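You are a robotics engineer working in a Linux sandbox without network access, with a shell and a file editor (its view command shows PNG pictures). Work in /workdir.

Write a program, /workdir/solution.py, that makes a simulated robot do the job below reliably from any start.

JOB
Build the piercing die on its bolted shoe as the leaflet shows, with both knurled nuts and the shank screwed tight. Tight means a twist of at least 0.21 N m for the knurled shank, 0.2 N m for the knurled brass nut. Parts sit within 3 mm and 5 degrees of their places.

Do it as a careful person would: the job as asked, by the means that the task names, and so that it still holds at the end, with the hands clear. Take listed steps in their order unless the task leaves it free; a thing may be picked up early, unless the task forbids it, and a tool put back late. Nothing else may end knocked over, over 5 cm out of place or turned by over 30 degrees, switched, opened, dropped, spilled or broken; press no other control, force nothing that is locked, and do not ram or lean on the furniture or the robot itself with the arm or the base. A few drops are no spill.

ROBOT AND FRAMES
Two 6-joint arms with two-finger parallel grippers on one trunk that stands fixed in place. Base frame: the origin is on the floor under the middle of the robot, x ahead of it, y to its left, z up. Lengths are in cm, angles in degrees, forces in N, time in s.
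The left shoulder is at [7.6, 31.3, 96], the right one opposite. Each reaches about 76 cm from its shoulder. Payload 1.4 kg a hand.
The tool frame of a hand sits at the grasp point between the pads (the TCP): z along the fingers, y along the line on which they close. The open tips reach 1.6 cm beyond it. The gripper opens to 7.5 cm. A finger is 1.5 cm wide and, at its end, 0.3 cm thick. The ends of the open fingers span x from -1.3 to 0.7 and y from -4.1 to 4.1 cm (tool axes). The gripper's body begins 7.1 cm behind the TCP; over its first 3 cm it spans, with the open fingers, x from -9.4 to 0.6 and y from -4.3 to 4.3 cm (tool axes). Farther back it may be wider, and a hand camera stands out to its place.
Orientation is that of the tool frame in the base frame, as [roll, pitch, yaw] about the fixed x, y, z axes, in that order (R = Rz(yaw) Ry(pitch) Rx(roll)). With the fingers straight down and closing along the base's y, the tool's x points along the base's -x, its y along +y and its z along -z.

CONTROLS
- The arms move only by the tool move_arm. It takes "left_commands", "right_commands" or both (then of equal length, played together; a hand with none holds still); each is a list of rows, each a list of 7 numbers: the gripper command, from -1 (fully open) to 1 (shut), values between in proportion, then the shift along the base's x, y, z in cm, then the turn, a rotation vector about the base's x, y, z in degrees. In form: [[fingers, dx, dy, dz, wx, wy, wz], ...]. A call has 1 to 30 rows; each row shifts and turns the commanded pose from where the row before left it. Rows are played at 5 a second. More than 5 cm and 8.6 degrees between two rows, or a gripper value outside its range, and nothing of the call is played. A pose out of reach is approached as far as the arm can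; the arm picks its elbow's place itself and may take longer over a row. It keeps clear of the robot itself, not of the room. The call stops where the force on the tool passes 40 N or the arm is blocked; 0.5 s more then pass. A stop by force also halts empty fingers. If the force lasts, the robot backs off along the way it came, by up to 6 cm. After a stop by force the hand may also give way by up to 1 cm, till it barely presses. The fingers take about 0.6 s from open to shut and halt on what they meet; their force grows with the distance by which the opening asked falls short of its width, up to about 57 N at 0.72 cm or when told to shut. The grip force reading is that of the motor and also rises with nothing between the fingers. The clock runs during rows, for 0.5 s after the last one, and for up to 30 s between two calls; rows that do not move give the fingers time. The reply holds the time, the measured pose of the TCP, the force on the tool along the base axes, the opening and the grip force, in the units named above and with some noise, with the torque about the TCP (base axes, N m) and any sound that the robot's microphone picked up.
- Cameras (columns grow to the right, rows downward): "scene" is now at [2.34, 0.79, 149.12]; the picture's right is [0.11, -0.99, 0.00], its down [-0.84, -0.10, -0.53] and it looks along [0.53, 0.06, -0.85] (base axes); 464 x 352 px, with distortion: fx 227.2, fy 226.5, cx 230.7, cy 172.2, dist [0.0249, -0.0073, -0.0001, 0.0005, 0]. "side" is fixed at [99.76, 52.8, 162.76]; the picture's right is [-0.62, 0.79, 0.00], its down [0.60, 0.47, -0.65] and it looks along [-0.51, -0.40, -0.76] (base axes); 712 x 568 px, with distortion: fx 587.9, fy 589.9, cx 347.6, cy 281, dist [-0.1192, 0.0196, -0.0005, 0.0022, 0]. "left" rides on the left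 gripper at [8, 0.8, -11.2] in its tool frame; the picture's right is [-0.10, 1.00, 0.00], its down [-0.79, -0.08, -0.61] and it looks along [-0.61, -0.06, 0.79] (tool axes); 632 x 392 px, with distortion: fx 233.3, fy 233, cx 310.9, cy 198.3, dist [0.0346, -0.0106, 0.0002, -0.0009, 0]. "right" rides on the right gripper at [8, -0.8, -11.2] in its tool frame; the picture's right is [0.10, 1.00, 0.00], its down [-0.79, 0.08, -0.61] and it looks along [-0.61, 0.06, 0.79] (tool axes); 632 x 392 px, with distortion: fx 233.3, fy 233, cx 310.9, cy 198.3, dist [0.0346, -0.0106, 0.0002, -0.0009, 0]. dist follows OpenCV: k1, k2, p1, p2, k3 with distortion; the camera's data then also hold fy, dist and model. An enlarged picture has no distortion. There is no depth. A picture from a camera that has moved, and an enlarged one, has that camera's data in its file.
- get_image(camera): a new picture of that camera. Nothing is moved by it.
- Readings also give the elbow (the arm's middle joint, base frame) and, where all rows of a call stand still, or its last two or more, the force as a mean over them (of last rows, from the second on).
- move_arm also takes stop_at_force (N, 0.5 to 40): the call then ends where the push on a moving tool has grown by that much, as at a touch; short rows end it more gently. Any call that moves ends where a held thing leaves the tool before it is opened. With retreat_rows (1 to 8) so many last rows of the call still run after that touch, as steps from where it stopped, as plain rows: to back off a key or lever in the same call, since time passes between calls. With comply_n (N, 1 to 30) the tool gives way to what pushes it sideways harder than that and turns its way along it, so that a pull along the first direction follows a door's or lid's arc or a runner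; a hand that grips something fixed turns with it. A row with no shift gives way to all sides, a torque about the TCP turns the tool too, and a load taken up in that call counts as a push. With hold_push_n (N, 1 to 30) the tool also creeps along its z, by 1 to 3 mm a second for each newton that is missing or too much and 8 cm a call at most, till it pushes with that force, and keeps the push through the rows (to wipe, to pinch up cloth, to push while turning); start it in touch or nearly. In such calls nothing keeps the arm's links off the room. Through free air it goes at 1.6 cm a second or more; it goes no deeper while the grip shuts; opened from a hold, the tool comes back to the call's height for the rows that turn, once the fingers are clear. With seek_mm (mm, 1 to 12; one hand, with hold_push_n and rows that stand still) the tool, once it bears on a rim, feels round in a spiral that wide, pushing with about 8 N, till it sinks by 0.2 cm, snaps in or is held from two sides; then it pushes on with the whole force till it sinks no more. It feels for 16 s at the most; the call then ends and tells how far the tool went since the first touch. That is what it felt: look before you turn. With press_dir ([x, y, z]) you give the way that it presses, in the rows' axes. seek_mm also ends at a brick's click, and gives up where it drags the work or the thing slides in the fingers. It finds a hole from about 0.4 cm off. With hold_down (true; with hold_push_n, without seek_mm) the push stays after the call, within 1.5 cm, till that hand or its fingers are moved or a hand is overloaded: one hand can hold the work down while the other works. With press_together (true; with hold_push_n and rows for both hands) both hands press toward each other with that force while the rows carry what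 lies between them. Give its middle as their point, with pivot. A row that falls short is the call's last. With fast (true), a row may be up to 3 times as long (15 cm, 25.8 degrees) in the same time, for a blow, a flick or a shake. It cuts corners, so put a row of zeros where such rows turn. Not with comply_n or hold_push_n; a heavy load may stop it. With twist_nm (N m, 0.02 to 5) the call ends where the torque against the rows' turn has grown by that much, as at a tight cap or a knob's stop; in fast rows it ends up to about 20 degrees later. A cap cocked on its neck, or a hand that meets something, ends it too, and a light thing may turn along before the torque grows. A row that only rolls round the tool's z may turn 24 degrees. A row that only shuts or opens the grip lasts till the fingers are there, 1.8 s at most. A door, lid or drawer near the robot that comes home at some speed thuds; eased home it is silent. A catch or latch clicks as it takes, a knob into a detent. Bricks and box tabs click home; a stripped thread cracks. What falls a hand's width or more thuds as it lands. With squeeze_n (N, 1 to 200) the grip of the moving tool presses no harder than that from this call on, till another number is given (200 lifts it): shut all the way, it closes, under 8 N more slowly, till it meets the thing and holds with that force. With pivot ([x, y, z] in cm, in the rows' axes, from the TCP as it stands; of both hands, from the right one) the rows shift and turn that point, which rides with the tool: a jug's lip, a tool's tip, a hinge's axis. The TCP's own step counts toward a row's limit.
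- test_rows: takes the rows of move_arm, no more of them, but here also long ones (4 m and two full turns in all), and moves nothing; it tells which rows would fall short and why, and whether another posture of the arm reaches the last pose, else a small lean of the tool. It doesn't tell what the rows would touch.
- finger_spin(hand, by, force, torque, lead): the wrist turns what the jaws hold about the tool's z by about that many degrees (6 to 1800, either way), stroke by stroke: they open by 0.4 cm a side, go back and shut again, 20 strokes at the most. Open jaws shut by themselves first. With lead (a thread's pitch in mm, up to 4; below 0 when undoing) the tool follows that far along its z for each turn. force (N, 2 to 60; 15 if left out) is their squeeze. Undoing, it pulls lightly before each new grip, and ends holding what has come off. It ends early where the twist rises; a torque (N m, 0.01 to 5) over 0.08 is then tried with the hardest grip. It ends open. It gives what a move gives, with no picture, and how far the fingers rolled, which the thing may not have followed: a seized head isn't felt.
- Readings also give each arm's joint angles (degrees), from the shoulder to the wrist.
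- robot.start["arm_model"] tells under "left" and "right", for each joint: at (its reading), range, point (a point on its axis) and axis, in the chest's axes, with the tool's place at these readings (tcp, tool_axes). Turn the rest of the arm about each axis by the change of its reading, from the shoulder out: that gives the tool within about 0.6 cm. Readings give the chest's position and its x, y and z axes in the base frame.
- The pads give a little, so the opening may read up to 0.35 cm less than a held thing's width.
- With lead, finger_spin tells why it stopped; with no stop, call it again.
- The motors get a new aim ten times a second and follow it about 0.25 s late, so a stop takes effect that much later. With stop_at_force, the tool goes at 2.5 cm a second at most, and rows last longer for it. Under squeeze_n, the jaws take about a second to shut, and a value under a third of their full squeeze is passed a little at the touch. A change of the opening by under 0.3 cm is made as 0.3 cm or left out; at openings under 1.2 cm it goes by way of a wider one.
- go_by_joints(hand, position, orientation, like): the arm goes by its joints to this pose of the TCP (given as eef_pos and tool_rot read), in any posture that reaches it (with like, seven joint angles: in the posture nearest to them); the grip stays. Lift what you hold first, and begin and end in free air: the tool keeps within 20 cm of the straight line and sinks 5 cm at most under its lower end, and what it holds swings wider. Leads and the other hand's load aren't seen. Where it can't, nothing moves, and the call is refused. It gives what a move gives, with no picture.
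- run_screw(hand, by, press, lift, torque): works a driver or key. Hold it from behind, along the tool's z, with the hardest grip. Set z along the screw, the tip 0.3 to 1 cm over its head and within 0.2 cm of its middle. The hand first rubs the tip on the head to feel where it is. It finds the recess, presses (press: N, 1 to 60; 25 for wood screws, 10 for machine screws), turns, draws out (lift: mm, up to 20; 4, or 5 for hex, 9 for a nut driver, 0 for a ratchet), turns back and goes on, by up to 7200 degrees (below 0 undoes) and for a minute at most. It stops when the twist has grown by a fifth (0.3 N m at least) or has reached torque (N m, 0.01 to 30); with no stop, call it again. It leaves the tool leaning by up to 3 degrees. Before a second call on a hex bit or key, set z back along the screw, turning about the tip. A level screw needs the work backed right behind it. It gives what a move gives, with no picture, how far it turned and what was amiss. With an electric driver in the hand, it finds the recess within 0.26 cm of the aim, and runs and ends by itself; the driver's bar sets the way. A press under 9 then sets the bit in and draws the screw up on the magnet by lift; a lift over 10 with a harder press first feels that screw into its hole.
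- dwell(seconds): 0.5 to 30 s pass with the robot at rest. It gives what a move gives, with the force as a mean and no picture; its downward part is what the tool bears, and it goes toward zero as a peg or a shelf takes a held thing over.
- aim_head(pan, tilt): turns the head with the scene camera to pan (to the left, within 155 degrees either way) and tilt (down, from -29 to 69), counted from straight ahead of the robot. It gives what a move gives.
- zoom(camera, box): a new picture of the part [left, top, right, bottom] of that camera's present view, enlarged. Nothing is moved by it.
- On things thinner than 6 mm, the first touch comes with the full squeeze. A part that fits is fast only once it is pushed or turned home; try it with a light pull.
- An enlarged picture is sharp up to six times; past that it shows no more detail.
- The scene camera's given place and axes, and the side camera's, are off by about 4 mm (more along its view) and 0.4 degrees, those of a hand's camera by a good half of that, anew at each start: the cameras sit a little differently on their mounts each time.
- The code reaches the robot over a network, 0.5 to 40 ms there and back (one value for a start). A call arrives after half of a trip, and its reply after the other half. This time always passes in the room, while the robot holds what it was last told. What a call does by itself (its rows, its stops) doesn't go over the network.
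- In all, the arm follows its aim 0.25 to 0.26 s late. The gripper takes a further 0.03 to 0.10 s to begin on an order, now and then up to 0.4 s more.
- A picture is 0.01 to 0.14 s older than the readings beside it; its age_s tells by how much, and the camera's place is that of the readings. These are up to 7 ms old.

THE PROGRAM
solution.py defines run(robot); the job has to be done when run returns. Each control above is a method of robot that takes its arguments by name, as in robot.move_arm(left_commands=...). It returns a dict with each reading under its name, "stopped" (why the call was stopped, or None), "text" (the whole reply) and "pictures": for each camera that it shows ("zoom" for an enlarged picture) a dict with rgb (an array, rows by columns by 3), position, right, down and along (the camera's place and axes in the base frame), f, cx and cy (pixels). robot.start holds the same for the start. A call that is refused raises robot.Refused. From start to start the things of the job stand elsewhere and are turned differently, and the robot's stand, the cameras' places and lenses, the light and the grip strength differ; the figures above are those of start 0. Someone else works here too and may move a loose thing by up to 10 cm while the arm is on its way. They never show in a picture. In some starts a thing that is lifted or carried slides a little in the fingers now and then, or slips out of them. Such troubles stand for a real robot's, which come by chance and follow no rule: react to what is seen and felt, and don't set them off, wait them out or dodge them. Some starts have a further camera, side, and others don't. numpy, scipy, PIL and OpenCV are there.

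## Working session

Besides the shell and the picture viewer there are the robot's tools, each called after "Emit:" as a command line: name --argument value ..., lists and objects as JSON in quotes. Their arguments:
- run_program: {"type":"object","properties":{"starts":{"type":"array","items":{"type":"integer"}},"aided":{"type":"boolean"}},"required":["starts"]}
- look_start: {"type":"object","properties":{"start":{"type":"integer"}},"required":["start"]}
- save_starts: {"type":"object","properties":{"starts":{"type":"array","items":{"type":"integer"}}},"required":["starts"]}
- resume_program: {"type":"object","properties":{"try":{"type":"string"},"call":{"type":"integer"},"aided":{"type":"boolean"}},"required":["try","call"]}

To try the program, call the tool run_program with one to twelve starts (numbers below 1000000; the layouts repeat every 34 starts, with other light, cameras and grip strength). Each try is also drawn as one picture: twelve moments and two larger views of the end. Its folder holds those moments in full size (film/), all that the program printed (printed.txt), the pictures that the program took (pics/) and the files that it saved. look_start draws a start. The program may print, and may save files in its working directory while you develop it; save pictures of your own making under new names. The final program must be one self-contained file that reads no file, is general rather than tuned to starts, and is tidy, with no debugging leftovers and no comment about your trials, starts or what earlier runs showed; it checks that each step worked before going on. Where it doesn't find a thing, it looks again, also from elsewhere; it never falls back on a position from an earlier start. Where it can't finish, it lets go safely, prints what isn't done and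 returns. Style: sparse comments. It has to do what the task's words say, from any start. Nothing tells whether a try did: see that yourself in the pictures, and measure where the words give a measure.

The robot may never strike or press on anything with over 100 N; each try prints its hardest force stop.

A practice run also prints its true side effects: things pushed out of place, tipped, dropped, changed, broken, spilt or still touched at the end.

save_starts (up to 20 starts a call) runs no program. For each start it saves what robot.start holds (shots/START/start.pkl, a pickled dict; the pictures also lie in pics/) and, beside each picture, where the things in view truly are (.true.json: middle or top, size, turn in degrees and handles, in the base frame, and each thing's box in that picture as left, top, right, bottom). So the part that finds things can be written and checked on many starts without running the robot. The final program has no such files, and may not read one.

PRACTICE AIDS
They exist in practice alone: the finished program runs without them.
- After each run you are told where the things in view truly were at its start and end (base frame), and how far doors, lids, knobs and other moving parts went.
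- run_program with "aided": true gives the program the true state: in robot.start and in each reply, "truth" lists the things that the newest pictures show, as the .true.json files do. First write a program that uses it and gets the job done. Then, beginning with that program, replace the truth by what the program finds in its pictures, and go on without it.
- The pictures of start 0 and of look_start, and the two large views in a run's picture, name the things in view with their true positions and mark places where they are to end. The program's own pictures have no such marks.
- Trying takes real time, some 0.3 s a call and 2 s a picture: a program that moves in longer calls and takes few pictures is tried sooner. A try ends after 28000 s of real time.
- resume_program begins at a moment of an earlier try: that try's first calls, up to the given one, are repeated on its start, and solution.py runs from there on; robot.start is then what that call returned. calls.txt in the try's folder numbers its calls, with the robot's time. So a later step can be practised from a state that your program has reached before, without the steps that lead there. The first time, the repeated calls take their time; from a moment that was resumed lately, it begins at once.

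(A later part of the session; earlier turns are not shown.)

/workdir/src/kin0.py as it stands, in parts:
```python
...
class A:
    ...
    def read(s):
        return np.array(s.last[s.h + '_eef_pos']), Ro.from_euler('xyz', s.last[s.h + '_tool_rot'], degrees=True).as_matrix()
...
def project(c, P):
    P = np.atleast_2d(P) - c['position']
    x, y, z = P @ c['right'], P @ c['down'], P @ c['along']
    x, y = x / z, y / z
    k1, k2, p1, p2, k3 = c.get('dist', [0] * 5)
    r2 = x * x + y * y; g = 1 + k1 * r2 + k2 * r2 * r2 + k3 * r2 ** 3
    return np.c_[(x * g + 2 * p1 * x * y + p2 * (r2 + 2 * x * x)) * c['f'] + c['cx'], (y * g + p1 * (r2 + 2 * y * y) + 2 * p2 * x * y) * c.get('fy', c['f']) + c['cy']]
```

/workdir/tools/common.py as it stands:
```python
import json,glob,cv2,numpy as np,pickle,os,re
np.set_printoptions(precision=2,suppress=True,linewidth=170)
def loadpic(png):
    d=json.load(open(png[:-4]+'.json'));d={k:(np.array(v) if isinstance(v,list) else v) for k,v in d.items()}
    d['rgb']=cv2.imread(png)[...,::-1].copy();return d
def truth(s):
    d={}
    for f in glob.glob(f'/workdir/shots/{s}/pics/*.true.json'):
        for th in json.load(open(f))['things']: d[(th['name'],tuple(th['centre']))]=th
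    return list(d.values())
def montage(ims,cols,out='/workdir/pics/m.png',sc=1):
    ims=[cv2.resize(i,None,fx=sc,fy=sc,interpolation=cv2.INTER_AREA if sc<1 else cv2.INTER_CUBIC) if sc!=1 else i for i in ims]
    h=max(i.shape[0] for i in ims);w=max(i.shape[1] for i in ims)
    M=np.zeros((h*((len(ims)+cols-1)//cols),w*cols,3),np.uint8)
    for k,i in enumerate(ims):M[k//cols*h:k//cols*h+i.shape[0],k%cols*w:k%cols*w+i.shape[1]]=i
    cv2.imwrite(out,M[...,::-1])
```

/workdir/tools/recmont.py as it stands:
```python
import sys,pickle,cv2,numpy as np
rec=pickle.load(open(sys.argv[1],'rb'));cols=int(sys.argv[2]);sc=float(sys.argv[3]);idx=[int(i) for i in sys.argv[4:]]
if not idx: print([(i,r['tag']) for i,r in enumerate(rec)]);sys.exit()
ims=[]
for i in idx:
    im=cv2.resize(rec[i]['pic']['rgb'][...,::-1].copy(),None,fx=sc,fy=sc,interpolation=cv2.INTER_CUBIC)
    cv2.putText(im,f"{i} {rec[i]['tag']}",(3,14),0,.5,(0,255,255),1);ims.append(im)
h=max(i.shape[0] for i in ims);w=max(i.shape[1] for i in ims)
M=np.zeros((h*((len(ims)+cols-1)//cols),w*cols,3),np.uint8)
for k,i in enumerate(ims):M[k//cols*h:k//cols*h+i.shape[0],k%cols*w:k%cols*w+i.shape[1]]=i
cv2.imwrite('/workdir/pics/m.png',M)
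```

Emit:
run_program --starts '[6,7,8,9,10,11,12,13]'

```text
start 6: the program ran to its end; ended at 17 s after 24 calls; force stops 0; side effects: none; picture: runs/006_start6/film.png
truly, at the start (base frame, cm): black die block middle [46.1, 43.7, 74.8], turned 12.0 degrees; yellow stripper plate middle [36.2, 9.3, 74.4], turned -122.0 degrees; short locating pin middle [39.4, 35.9, 75.0], turned 125.0 degrees; red punch holder middle [30.6, -37.1, 76.2], turned 75.0 degrees; black backing disc middle [40.1, -56.1, 74.4], turned 16.0 degrees; guide pillar middle [52.9, 34.6, 80.0], turned -103.0 degrees; steel die button middle [49.5, 11.9, 74.8], turned -145.0 degrees; green spacer middle [32.9, 31.8, 74.5], turned 176.0 degrees; blue die spring middle [51.9, -42.5, 76.6], turned -123.0 degrees; brass guide bush middle [56.7, -28.2, 75.2], turned 31.0 degrees; piercing punch middle [50.7, 25.3, 77.2], turned -103.0 degrees; guide pillar middle [51.7, 29.7, 80.0], turned -103.0 degrees; steel die button middle [53.3, 6.0, 74.8], turned 83.0 degrees; green spacer middle [38.2, 29.2, 74.5], turned 29.0 degrees; blue die spring middle [34.6, -13.4, 76.6], turned -47.0 degrees; brass guide bush middle [41.5, -31.7, 75.2], turned -165.0 degrees
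truly, at the end (base frame, cm): black die block middle [46.1, 43.7, 74.8], turned 12.0 degrees; yellow stripper plate middle [36.2, 9.3, 74.4], turned -122.0 degrees; short locating pin middle [39.4, 35.9, 75.0], turned 125.0 degrees; red punch holder middle [30.6, -37.1, 76.2], turned 75.0 degrees; black backing disc middle [40.1, -56.1, 74.4], turned 16.0 degrees; guide pillar middle [52.9, 34.6, 80.0], turned -103.0 degrees; steel die button middle [49.5, 11.9, 74.8], turned -145.0 degrees; green spacer middle [32.9, 31.8, 74.5], turned 176.0 degrees; blue die spring middle [51.9, -42.5, 76.6], turned -123.0 degrees; brass guide bush middle [56.7, -28.2, 75.2], turned 31.0 degrees; piercing punch middle [50.7, 25.3, 77.2], turned -103.0 degrees; guide pillar middle [51.7, 29.7, 80.0], turned -103.0 degrees; steel die button middle [53.3, 6.0, 74.8], turned 83.0 degrees; green spacer middle [38.2, 29.2, 74.5], turned 29.0 degrees; blue die spring middle [34.6, -13.4, 76.6], turned -47.0 degrees; brass guide bush middle [41.5, -31.7, 75.2], turned -165.0 degrees

start 7: the program ran to its end; ended at 48 s after 62 calls; force stops 0; side effects: none; picture: runs/006_start7/film.png
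truly, at the start (base frame, cm): black die block middle [34.9, -4.5, 74.8], turned -91.0 degrees; yellow stripper plate middle [33.4, 51.4, 74.4], turned 139.0 degrees; short locating pin middle [45.4, 19.1, 75.0], turned -113.0 degrees; red punch holder middle [29.6, -25.1, 76.2], turned -90.0 degrees; black backing disc middle [48.6, -29.4, 74.4], turned -174.0 degrees; guide pillar middle [50.3, 39.9, 80.0], turned -88.0 degrees; steel die button middle [35.5, 8.5, 74.8], turned -169.0 degrees; green spacer middle [25.0, 3.5, 74.5], turned -132.0 degrees; blue die spring middle [37.3, -17.3, 76.6], turned 12.0 degrees; brass guide bush middle [47.5, -22.1, 75.2], turned 75.0 degrees; piercing punch middle [50.6, 30.4, 77.2], turned -88.0 degrees; guide pillar middle [50.5, 34.9, 80.0], turned -88.0 degrees; steel die button middle [29.1, 25.3, 74.8], turned -128.0 degrees; green spacer middle [36.2, 36.0, 74.5], turned -158.0 degrees; blue die spring middle [59.2, -24.0, 76.6], turned 135.0 degrees; brass guide bush middle [55.3, -0.9, 75.2], turned 5.0 degrees
truly, at the end (base frame, cm): black die block middle [34.9, -4.5, 74.8], turned -91.0 degrees; yellow stripper plate middle [33.4, 51.4, 74.4], turned 139.0 degrees; short locating pin middle [45.4, 19.1, 75.0], turned -113.0 degrees; red punch holder middle [29.6, -25.1, 76.2], turned -90.0 degrees; black backing disc middle [48.6, -29.4, 74.4], turned -174.0 degrees; guide pillar middle [50.3, 39.9, 80.0], turned -88.0 degrees; steel die button middle [35.5, 8.5, 74.8], turned -169.0 degrees; green spacer middle [25.0, 3.5, 74.5], turned -132.0 degrees; blue die spring middle [37.3, -17.3, 76.6], turned 12.0 degrees; brass guide bush middle [47.5, -22.1, 75.2], turned 75.0 degrees; piercing punch middle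 [50.6, 30.4, 77.2], turned -88.0 degrees; guide pillar middle [50.5, 34.9, 80.0], turned -88.0 degrees; steel die button middle [29.1, 25.3, 74.8], turned -128.0 degrees; green spacer middle [36.2, 36.0, 74.5], turned -158.0 degrees; blue die spring middle [59.2, -24.0, 76.6], turned 135.0 degrees; brass guide bush middle [55.3, -0.9, 75.2], turned 5.0 degrees

start 8: the program ran to its end; ended at 54 s after 56 calls; force stops 0; side effects: none; picture: runs/006_start8/film.png
truly, at the start (base frame, cm): black die block middle [36.4, 26.4, 74.8], turned -37.0 degrees; yellow stripper plate middle [30.2, 38.7, 74.4], turned -35.0 degrees; short locating pin middle [61.5, 37.6, 75.0], turned 42.0 degrees; red punch holder middle [33.6, -23.3, 76.2], turned -88.0 degrees; black backing disc middle [56.0, -22.4, 74.4], turned 62.0 degrees; guide pillar middle [53.0, 39.2, 80.0], turned -95.0 degrees; steel die button middle [46.2, 26.8, 74.8], turned -85.0 degrees; green spacer middle [41.4, 42.8, 74.5], turned -25.0 degrees; blue die spring middle [53.1, -8.9, 76.6], turned -44.0 degrees; brass guide bush middle [58.1, 5.0, 75.2], turned -56.0 degrees; piercing punch middle [52.2, 29.7, 77.2], turned -95.0 degrees; guide pillar middle [52.6, 34.2, 80.0], turned -95.0 degrees; steel die button middle [45.4, 20.4, 74.8], turned -82.0 degrees; green spacer middle [45.9, 42.8, 74.5], turned 93.0 degrees; blue die spring middle [39.8, -18.3, 76.6], turned 92.0 degrees; brass guide bush middle [31.0, -4.2, 75.2], turned 100.0 degrees
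truly, at the end (base frame, cm): black die block middle [36.4, 26.4, 74.8], turned -37.0 degrees; yellow stripper plate middle [30.2, 38.7, 74.4], turned -35.0 degrees; short locating pin middle [61.5, 37.6, 75.0], turned 42.0 degrees; red punch holder middle [33.6, -23.3, 76.2], turned -88.0 degrees; black backing disc middle [56.0, -22.4, 74.4], turned 62.0 degrees; guide pillar middle [53.0, 39.2, 80.0], turned -95.0 degrees; steel die button middle [46.2, 26.8, 74.8], turned -85.0 degrees; green spacer middle [41.4, 42.8, 74.5], turned -25.0 degrees; blue die spring middle [53.1, -8.9, 76.6], turned -44.0 degrees; brass guide bush middle [58.1, 5.0, 75.2], turned -56.0 degrees; piercing punch middle [52.2, 29.7, 77.2], turned -95.0 degrees; guide pillar middle [52.6, 34.2, 80.0], turned -95.0 degrees; steel die button middle [45.4, 20.4, 74.8], turned -82.0 degrees; green spacer middle [45.9, 42.8, 74.5], turned 93.0 degrees; blue die spring middle [39.8, -18.3, 76.6], turned 92.0 degrees; brass guide bush middle [31.0, -4.2, 75.2], turned 100.0 degrees

start 9: the program ran to its end; ended at 18 s after 26 calls; force stops 0; side effects: none; picture: runs/006_start9/film.png
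truly, at the start (base frame, cm): black die block middle [44.6, 23.2, 74.8], turned 173.0 degrees; yellow stripper plate middle [44.6, 41.9, 74.4], turned 46.0 degrees; short locating pin middle [52.6, 39.3, 75.0], turned 155.0 degrees; red punch holder middle [41.2, -22.6, 76.2], turned -56.0 degrees; black backing disc middle [37.5, -39.8, 74.4], turned -151.0 degrees; guide pillar middle [65.2, 32.1, 80.0], turned -93.0 degrees; steel die button middle [39.1, 0.8, 74.8], turned -131.0 degrees; green spacer middle [64.2, 8.4, 74.5], turned -8.0 degrees; blue die spring middle [45.7, -42.4, 76.6], turned -35.0 degrees; brass guide bush middle [55.2, -45.5, 75.2], turned 125.0 degrees; piercing punch middle [64.7, 22.6, 77.2], turned -93.0 degrees; guide pillar middle [64.9, 27.1, 80.0], turned -93.0 degrees; steel die button middle [50.8, 30.3, 74.8], turned 83.0 degrees; green spacer middle [51.0, 14.8, 74.5], turned 36.0 degrees; blue die spring middle [62.6, -21.6, 76.6], turned 44.0 degrees; brass guide bush middle [54.2, -37.1, 75.2], turned -162.0 degrees
truly, at the end (base frame, cm): black die block middle [44.6, 23.2, 74.8], turned 173.0 degrees; yellow stripper plate middle [44.6, 41.9, 74.4], turned 46.0 degrees; short locating pin middle [52.6, 39.3, 75.0], turned 155.0 degrees; red punch holder middle [41.2, -22.6, 76.2], turned -56.0 degrees; black backing disc middle [37.5, -39.8, 74.4], turned -151.0 degrees; guide pillar middle [65.2, 32.1, 80.0], turned -93.0 degrees; steel die button middle [39.1, 0.8, 74.8], turned -131.0 degrees; green spacer middle [64.2, 8.4, 74.5], turned -8.0 degrees; blue die spring middle [45.7, -42.4, 76.6], turned -35.0 degrees; brass guide bush middle [55.2, -45.5, 75.2], turned 125.0 degrees; piercing punch middle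 [64.7, 22.6, 77.2], turned -93.0 degrees; guide pillar middle [64.9, 27.1, 80.0], turned -93.0 degrees; steel die button middle [50.8, 30.3, 74.8], turned 83.0 degrees; green spacer middle [51.0, 14.8, 74.5], turned 36.0 degrees; blue die spring middle [62.6, -21.6, 76.6], turned 44.0 degrees; brass guide bush middle [54.2, -37.1, 75.2], turned -162.0 degrees

start 10: the program ran to its end; ended at 36 s after 44 calls; force stops 0; side effects: none; picture: runs/006_start10/film.png
truly, at the start (base frame, cm): black die block middle [31.3, 24.1, 74.8], turned -6.0 degrees; yellow stripper plate middle [35.9, 61.7, 74.4], turned 34.0 degrees; short locating pin middle [59.2, 24.4, 75.0], turned -146.0 degrees; red punch holder middle [34.3, -12.0, 76.2], turned -84.0 degrees; black backing disc middle [53.5, -16.3, 74.4], turned -78.0 degrees; guide pillar middle [42.5, 51.8, 80.0], turned -70.0 degrees; steel die button middle [51.4, 29.0, 74.8], turned 19.0 degrees; green spacer middle [32.3, 17.4, 74.5], turned 100.0 degrees; blue die spring middle [60.0, 17.9, 76.6], turned -143.0 degrees; brass guide bush middle [63.5, 1.7, 75.2], turned -165.0 degrees; piercing punch middle [45.7, 42.9, 77.2], turned -70.0 degrees; guide pillar middle [44.2, 47.1, 80.0], turned -70.0 degrees; steel die button middle [53.7, 20.5, 74.8], turned 154.0 degrees; green spacer middle [28.5, 40.4, 74.5], turned -30.0 degrees; blue die spring middle [50.4, -32.5, 76.6], turned -44.0 degrees; brass guide bush middle [62.8, 8.7, 75.2], turned 5.0 degrees
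truly, at the end (base frame, cm): black die block middle [31.3, 24.1, 74.8], turned -6.0 degrees; yellow stripper plate middle [35.9, 61.7, 74.4], turned 34.0 degrees; short locating pin middle [59.2, 24.4, 75.0], turned -146.0 degrees; red punch holder middle [34.3, -12.0, 76.2], turned -84.0 degrees; black backing disc middle [53.5, -16.3, 74.4], turned -78.0 degrees; guide pillar middle [42.5, 51.8, 80.0], turned -70.0 degrees; steel die button middle [51.4, 29.0, 74.8], turned 19.0 degrees; green spacer middle [32.3, 17.4, 74.5], turned 100.0 degrees; blue die spring middle [60.0, 17.9, 76.6], turned -143.0 degrees; brass guide bush middle [63.5, 1.7, 75.2], turned -165.0 degrees; piercing punch middle [45.7, 42.9, 77.2], turned -70.0 degrees; guide pillar middle [44.2, 47.1, 80.0], turned -70.0 degrees; steel die button middle [53.7, 20.5, 74.8], turned 154.0 degrees; green spacer middle [28.5, 40.4, 74.5], turned -30.0 degrees; blue die spring middle [50.4, -32.5, 76.6], turned -44.0 degrees; brass guide bush middle [62.8, 8.7, 75.2], turned 5.0 degrees

start 11: the program ran to its end; ended at 35 s after 37 calls; force stops 0; side effects: none; picture: runs/006_start11/film.png
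truly, at the start (base frame, cm): black die block middle [54.0, 40.4, 74.8], turned 111.0 degrees; yellow stripper plate middle [31.0, 33.4, 74.4], turned 108.0 degrees; short locating pin middle [44.5, 47.0, 75.0], turned -55.0 degrees; red punch holder middle [26.4, -10.4, 76.2], turned 98.0 degrees; black backing disc middle [64.6, -21.0, 74.4], turned 141.0 degrees; guide pillar middle [47.4, 69.6, 80.0], turned -85.0 degrees; steel die button middle [40.0, 60.9, 74.8], turned -99.0 degrees; green spacer middle [56.6, 54.7, 74.5], turned -57.0 degrees; blue die spring middle [63.8, 1.1, 76.6], turned -4.0 degrees; brass guide bush middle [52.4, 12.0, 75.2], turned -5.0 degrees; piercing punch middle [48.1, 60.1, 77.2], turned -85.0 degrees; guide pillar middle [47.8, 64.6, 80.0], turned -85.0 degrees; steel die button middle [57.5, 23.7, 74.8], turned -81.0 degrees; green spacer middle [31.8, 54.3, 74.5], turned 60.0 degrees; blue die spring middle [30.6, 23.7, 76.6], turned -15.0 degrees; brass guide bush middle [40.6, 0.7, 75.2], turned 19.0 degrees
truly, at the end (base frame, cm): black die block middle [54.0, 40.4, 74.8], turned 111.0 degrees; yellow stripper plate middle [31.0, 33.4, 74.4], turned 108.0 degrees; short locating pin middle [44.5, 47.0, 75.0], turned -55.0 degrees; red punch holder middle [26.4, -10.4, 76.2], turned 98.0 degrees; black backing disc middle [64.6, -21.0, 74.4], turned 141.0 degrees; guide pillar middle [47.4, 69.6, 80.0], turned -85.0 degrees; steel die button middle [40.0, 60.9, 74.8], turned -99.0 degrees; green spacer middle [56.6, 54.7, 74.5], turned -57.0 degrees; blue die spring middle [63.8, 1.1, 76.6], turned -4.0 degrees; brass guide bush middle [52.4, 12.0, 75.2], turned -5.0 degrees; piercing punch middle [48.1, 60.1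, 77.2], turned -85.0 degrees; guide pillar middle [47.8, 64.6, 80.0], turned -85.0 degrees; steel die button middle [57.5, 23.7, 74.8], turned -81.0 degrees; green spacer middle [31.8, 54.3, 74.5], turned 60.0 degrees; blue die spring middle [30.6, 23.7, 76.6], turned -15.0 degrees; brass guide bush middle [40.6, 0.7, 75.2], turned 19.0 degrees

start 12: the program ran to its end; ended at 5 s after 14 calls; force stops 0; side effects: none; picture: runs/006_start12/film.png
truly, at the start (base frame, cm): black die block middle [38.0, 19.0, 74.8], turned 109.0 degrees; yellow stripper plate middle [40.4, 36.8, 74.4], turned -21.0 degrees; short locating pin middle [32.3, 31.6, 75.0], turned 75.0 degrees; red punch holder middle [30.5, -18.8, 76.2], turned 58.0 degrees; black backing disc middle [57.8, -40.2, 74.4], turned 139.0 degrees; guide pillar middle [53.0, 35.2, 80.0], turned -93.0 degrees; steel die button middle [63.1, 23.4, 74.8], turned -159.0 degrees; green spacer middle [29.4, 10.2, 74.5], turned -54.0 degrees; blue die spring middle [36.3, -45.9, 76.6], turned 87.0 degrees; brass guide bush middle [25.5, -49.4, 75.2], turned 92.0 degrees; piercing punch middle [52.5, 25.8, 77.2], turned -93.0 degrees; guide pillar middle [52.7, 30.2, 80.0], turned -93.0 degrees; steel die button middle [37.1, 27.6, 74.8], turned 85.0 degrees; green spacer middle [26.1, 20.8, 74.5], turned 30.0 degrees; blue die spring middle [58.6, -0.7, 76.6], turned -109.0 degrees; brass guide bush middle [49.5, -49.6, 75.2], turned 120.0 degrees
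truly, at the end (base frame, cm): black die block middle [38.0, 19.0, 74.8], turned 109.0 degrees; yellow stripper plate middle [40.4, 36.8, 74.4], turned -21.0 degrees; short locating pin middle [32.3, 31.6, 75.0], turned 75.0 degrees; red punch holder middle [30.5, -18.8, 76.2], turned 58.0 degrees; black backing disc middle [57.8, -40.2, 74.4], turned 139.0 degrees; guide pillar middle [53.0, 35.2, 80.0], turned -93.0 degrees; steel die button middle [63.1, 23.4, 74.8], turned -159.0 degrees; green spacer middle [29.4, 10.2, 74.5], turned -54.0 degrees; blue die spring middle [36.3, -45.9, 76.6], turned 87.0 degrees; brass guide bush middle [25.5, -49.4, 75.2], turned 92.0 degrees; piercing punch middle [52.5, 25.8, 77.2], turned -93.0 degrees; guide pillar middle [52.7, 30.2, 80.0], turned -93.0 degrees; steel die button middle [37.1, 27.6, 74.8], turned 85.0 degrees; green spacer middle [26.1, 20.8, 74.5], turned 30.0 degrees; blue die spring middle [58.6, -0.7, 76.6], turned -109.0 degrees; brass guide bush middle [49.5, -49.6, 75.2], turned 120.0 degrees

start 13: the program ran to its end; ended at 4 s after 20 calls; force stops 0; side effects: none; picture: runs/006_start13/film.png
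truly, at the start (base frame, cm): black die block middle [33.4, -1.1, 74.8], turned -43.0 degrees; yellow stripper plate middle [50.7, 35.0, 74.4], turned 159.0 degrees; short locating pin middle [47.4, -27.3, 75.9], turned 34.0 degrees; red punch holder middle [30.2, -53.5, 76.2], turned -105.0 degrees; black backing disc middle [50.4, -54.9, 74.4], turned 136.0 degrees; guide pillar middle [55.4, 15.6, 80.0], turned -77.0 degrees; steel die button middle [53.3, -14.0, 74.8], turned 120.0 degrees; green spacer middle [58.1, -7.9, 74.5], turned 22.0 degrees; blue die spring middle [27.7, -11.0, 76.6], turned 38.0 degrees; brass guide bush middle [60.5, -21.8, 75.2], turned 66.0 degrees; piercing punch middle [57.6, 6.4, 77.2], turned -77.0 degrees; guide pillar middle [56.6, 10.7, 80.0], turned -77.0 degrees; steel die button middle [39.3, 25.0, 74.8], turned 59.0 degrees; green spacer middle [31.9, 9.4, 74.5], turned -49.0 degrees; blue die spring middle [67.5, -55.4, 76.6], turned -123.0 degrees; brass guide bush middle [53.9, -42.0, 75.2], turned -70.0 degrees
truly, at the end (base frame, cm): black die block middle [33.4, -1.1, 74.8], turned -43.0 degrees; yellow stripper plate middle [50.7, 35.0, 74.4], turned 159.0 degrees; short locating pin middle [47.4, -27.3, 75.9], turned 34.0 degrees; red punch holder middle [30.2, -53.5, 76.2], turned -105.0 degrees; black backing disc middle [50.4, -54.9, 74.4], turned 136.0 degrees; guide pillar middle [55.4, 15.6, 80.0], turned -77.0 degrees; steel die button middle [53.3, -14.0, 74.8], turned 120.0 degrees; green spacer middle [58.1, -7.9, 74.5], turned 22.0 degrees; blue die spring middle [27.7, -11.0, 76.6], turned 38.0 degrees; brass guide bush middle [60.5, -21.8, 75.2], turned 66.0 degrees; piercing punch middle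 [57.6, 6.4, 77.2], turned -77.0 degrees; guide pillar middle [56.6, 10.7, 80.0], turned -77.0 degrees; steel die button middle [39.3, 25.0, 74.8], turned 59.0 degrees; green spacer middle [31.9, 9.4, 74.5], turned -49.0 degrees; blue die spring middle [67.5, -55.4, 76.6], turned -123.0 degrees; brass guide bush middle [53.9, -42.0, 75.2], turned -70.0 degrees
```

```bash
cd /workdir; cut -c1-100 runs/006_start6/log.txt; python3 tools/recmont.py runs/006_start6/rec.pkl 3 1.3 $(python3 -c "
import pickle;print(*range(len(pickle.load(open('/workdir/runs/006_start6/rec.pkl','rb')))))")
```

```text
side [  0.69725302  16.95722393 137.03436819 -83.32966341 -61.04362553
  63.72767031]
side t 9.3 cmd [ 44.  14. 104.] err [0.32 0.33 0.27] [ 0.2 -0.6  0.9] F [1.2, 0.7, 2.0] [-1.1, 16.5,
side t 11.3 cmd [ 44.  14. 104.] err [0.21 0.29 0.19] [ 0.3 -0.6  0.6] F [1.7, 1.3, 2.2] [-1.1, 16.6
front [ -5.27099546   6.03272195 149.62391613 -82.03925166 -55.36063547
 -29.74512885]
front t 14.6 cmd [ 44.  14. 104.] err [ 0.23  0.12 -0.34] [-0.1  0.9 -0.3] F [5.4, 1.8, -2.5] [4.9, 
front t 16.7 cmd [ 44.  14. 104.] err [ 0.16  0.04 -0.29] [-0.2  0.7 -0.3] F [2.5, 1.0, -1.8] [5.0, 
side2 [  -7.18549244   23.50014509  151.28215381 -100.42605115  -53.52037304
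 -120.65324176]
back [ -0.97557765  30.66793059 138.12726235 -97.18674955 -59.46058672
 152.63760036]
```

View /workdir/pics/m.png

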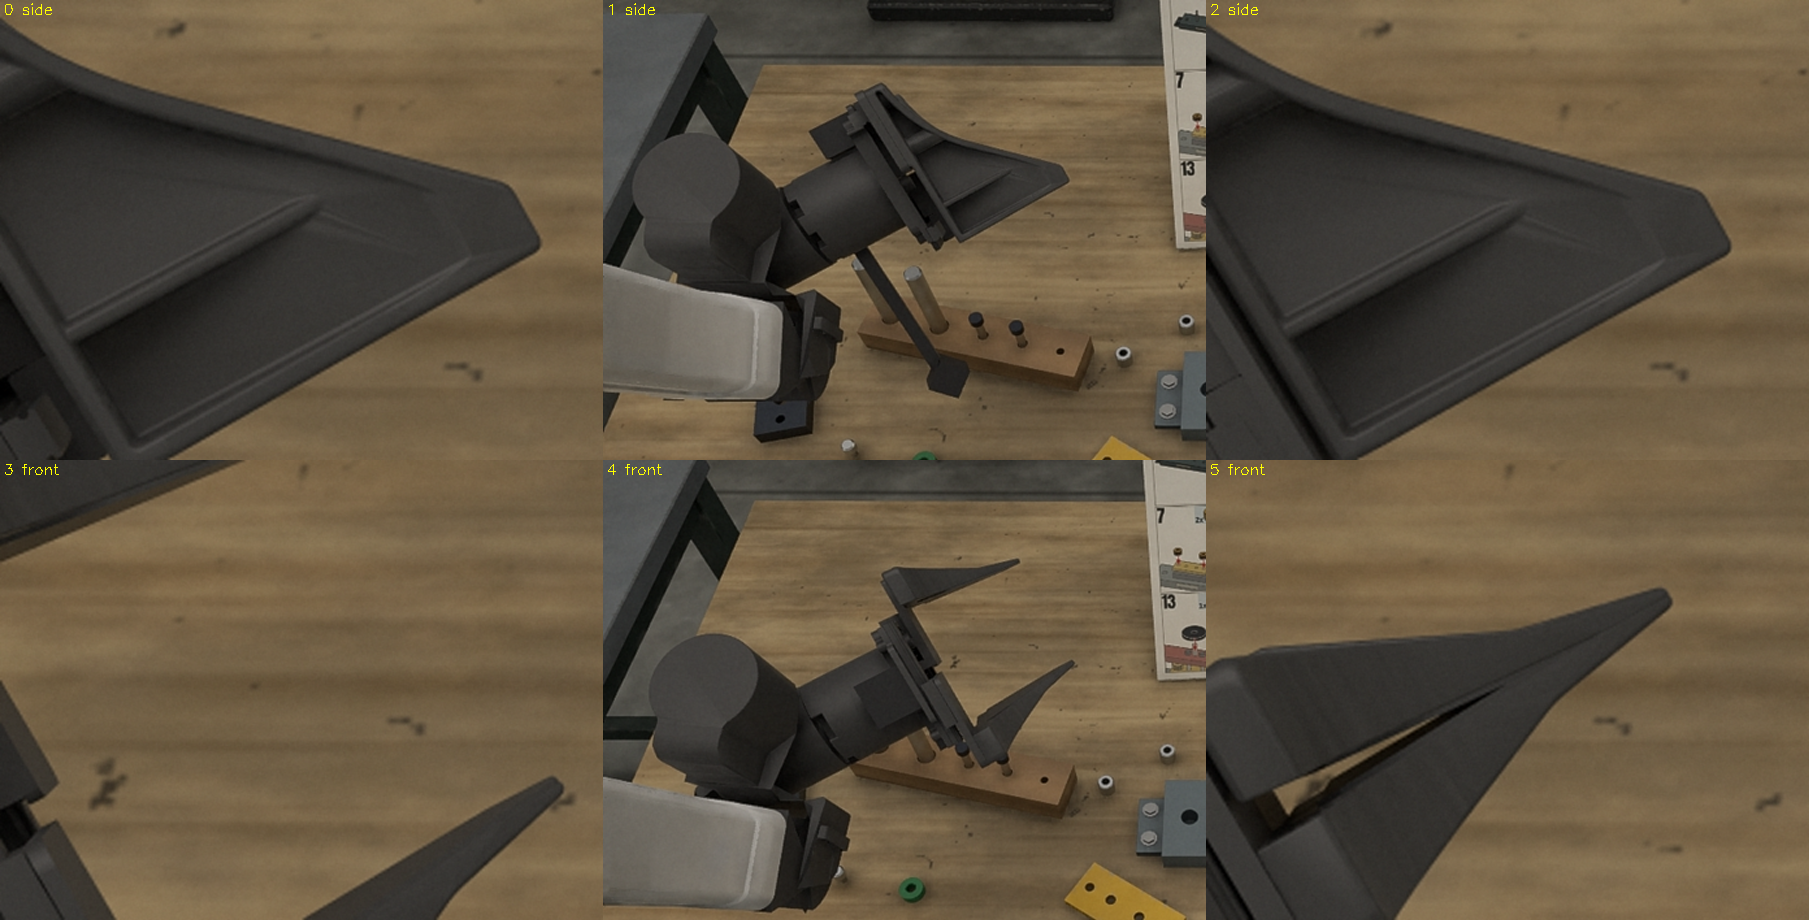

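```bash
cd /workdir; cat > /tmp/o.py <<'EOF'
import sys;sys.path.insert(0,'/workdir/tools')
from common import *
exec(open('/workdir/src/kin0.py').read())
rec=pickle.load(open('/workdir/runs/006_start6/rec.pkl','rb'))
ims=[]
for i,ax,rng,res,g in ((2,0,(-5,2,-5.5,2.5),.0125,.5),(5,1,(-3.5,3.5,-5.5,2.5),.0125,.5),(1,0,(-16,12,-28,4),.05,2),(4,1,(-14,14,-28,4),.05,2)):
    r=rec[i];p,R=r['read']
    a,z=np.meshgrid(np.arange(rng[0],rng[1],res),np.arange(rng[2],rng[3],res))
    P=np.zeros(a.shape+(3,));P[...,ax]=a;P[...,2]=z
    uv=project(r['pic'],P.reshape(-1,3)@R.T+p).reshape(a.shape+(2,)).astype(np.float32)
    im=cv2.remap(r['pic']['rgb'],uv,None,cv2.INTER_CUBIC);im=np.clip(im*1.6,0,255).astype(np.uint8)
    for v in np.arange(np.ceil(rng[0]/g)*g,rng[1],g):
        x=int((v-rng[0])/res);im[::3,x]=(0,255,255) if v else (255,0,0);cv2.putText(im,'%g'%v,(x+1,10),0,.35,(255,255,0))
    for v in np.arange(np.ceil(rng[2]/g)*g,rng[3],g):
        y=int((v-rng[2])/res);im[y,::3]=(0,255,255) if v else (255,0,0);cv2.putText(im,'%g'%v,(1,y-1),0,.35,(255,255,0))
    ims.append(im)
montage(ims,2)
EOF
python3 /tmp/o.py
```

```text
(no output)
```

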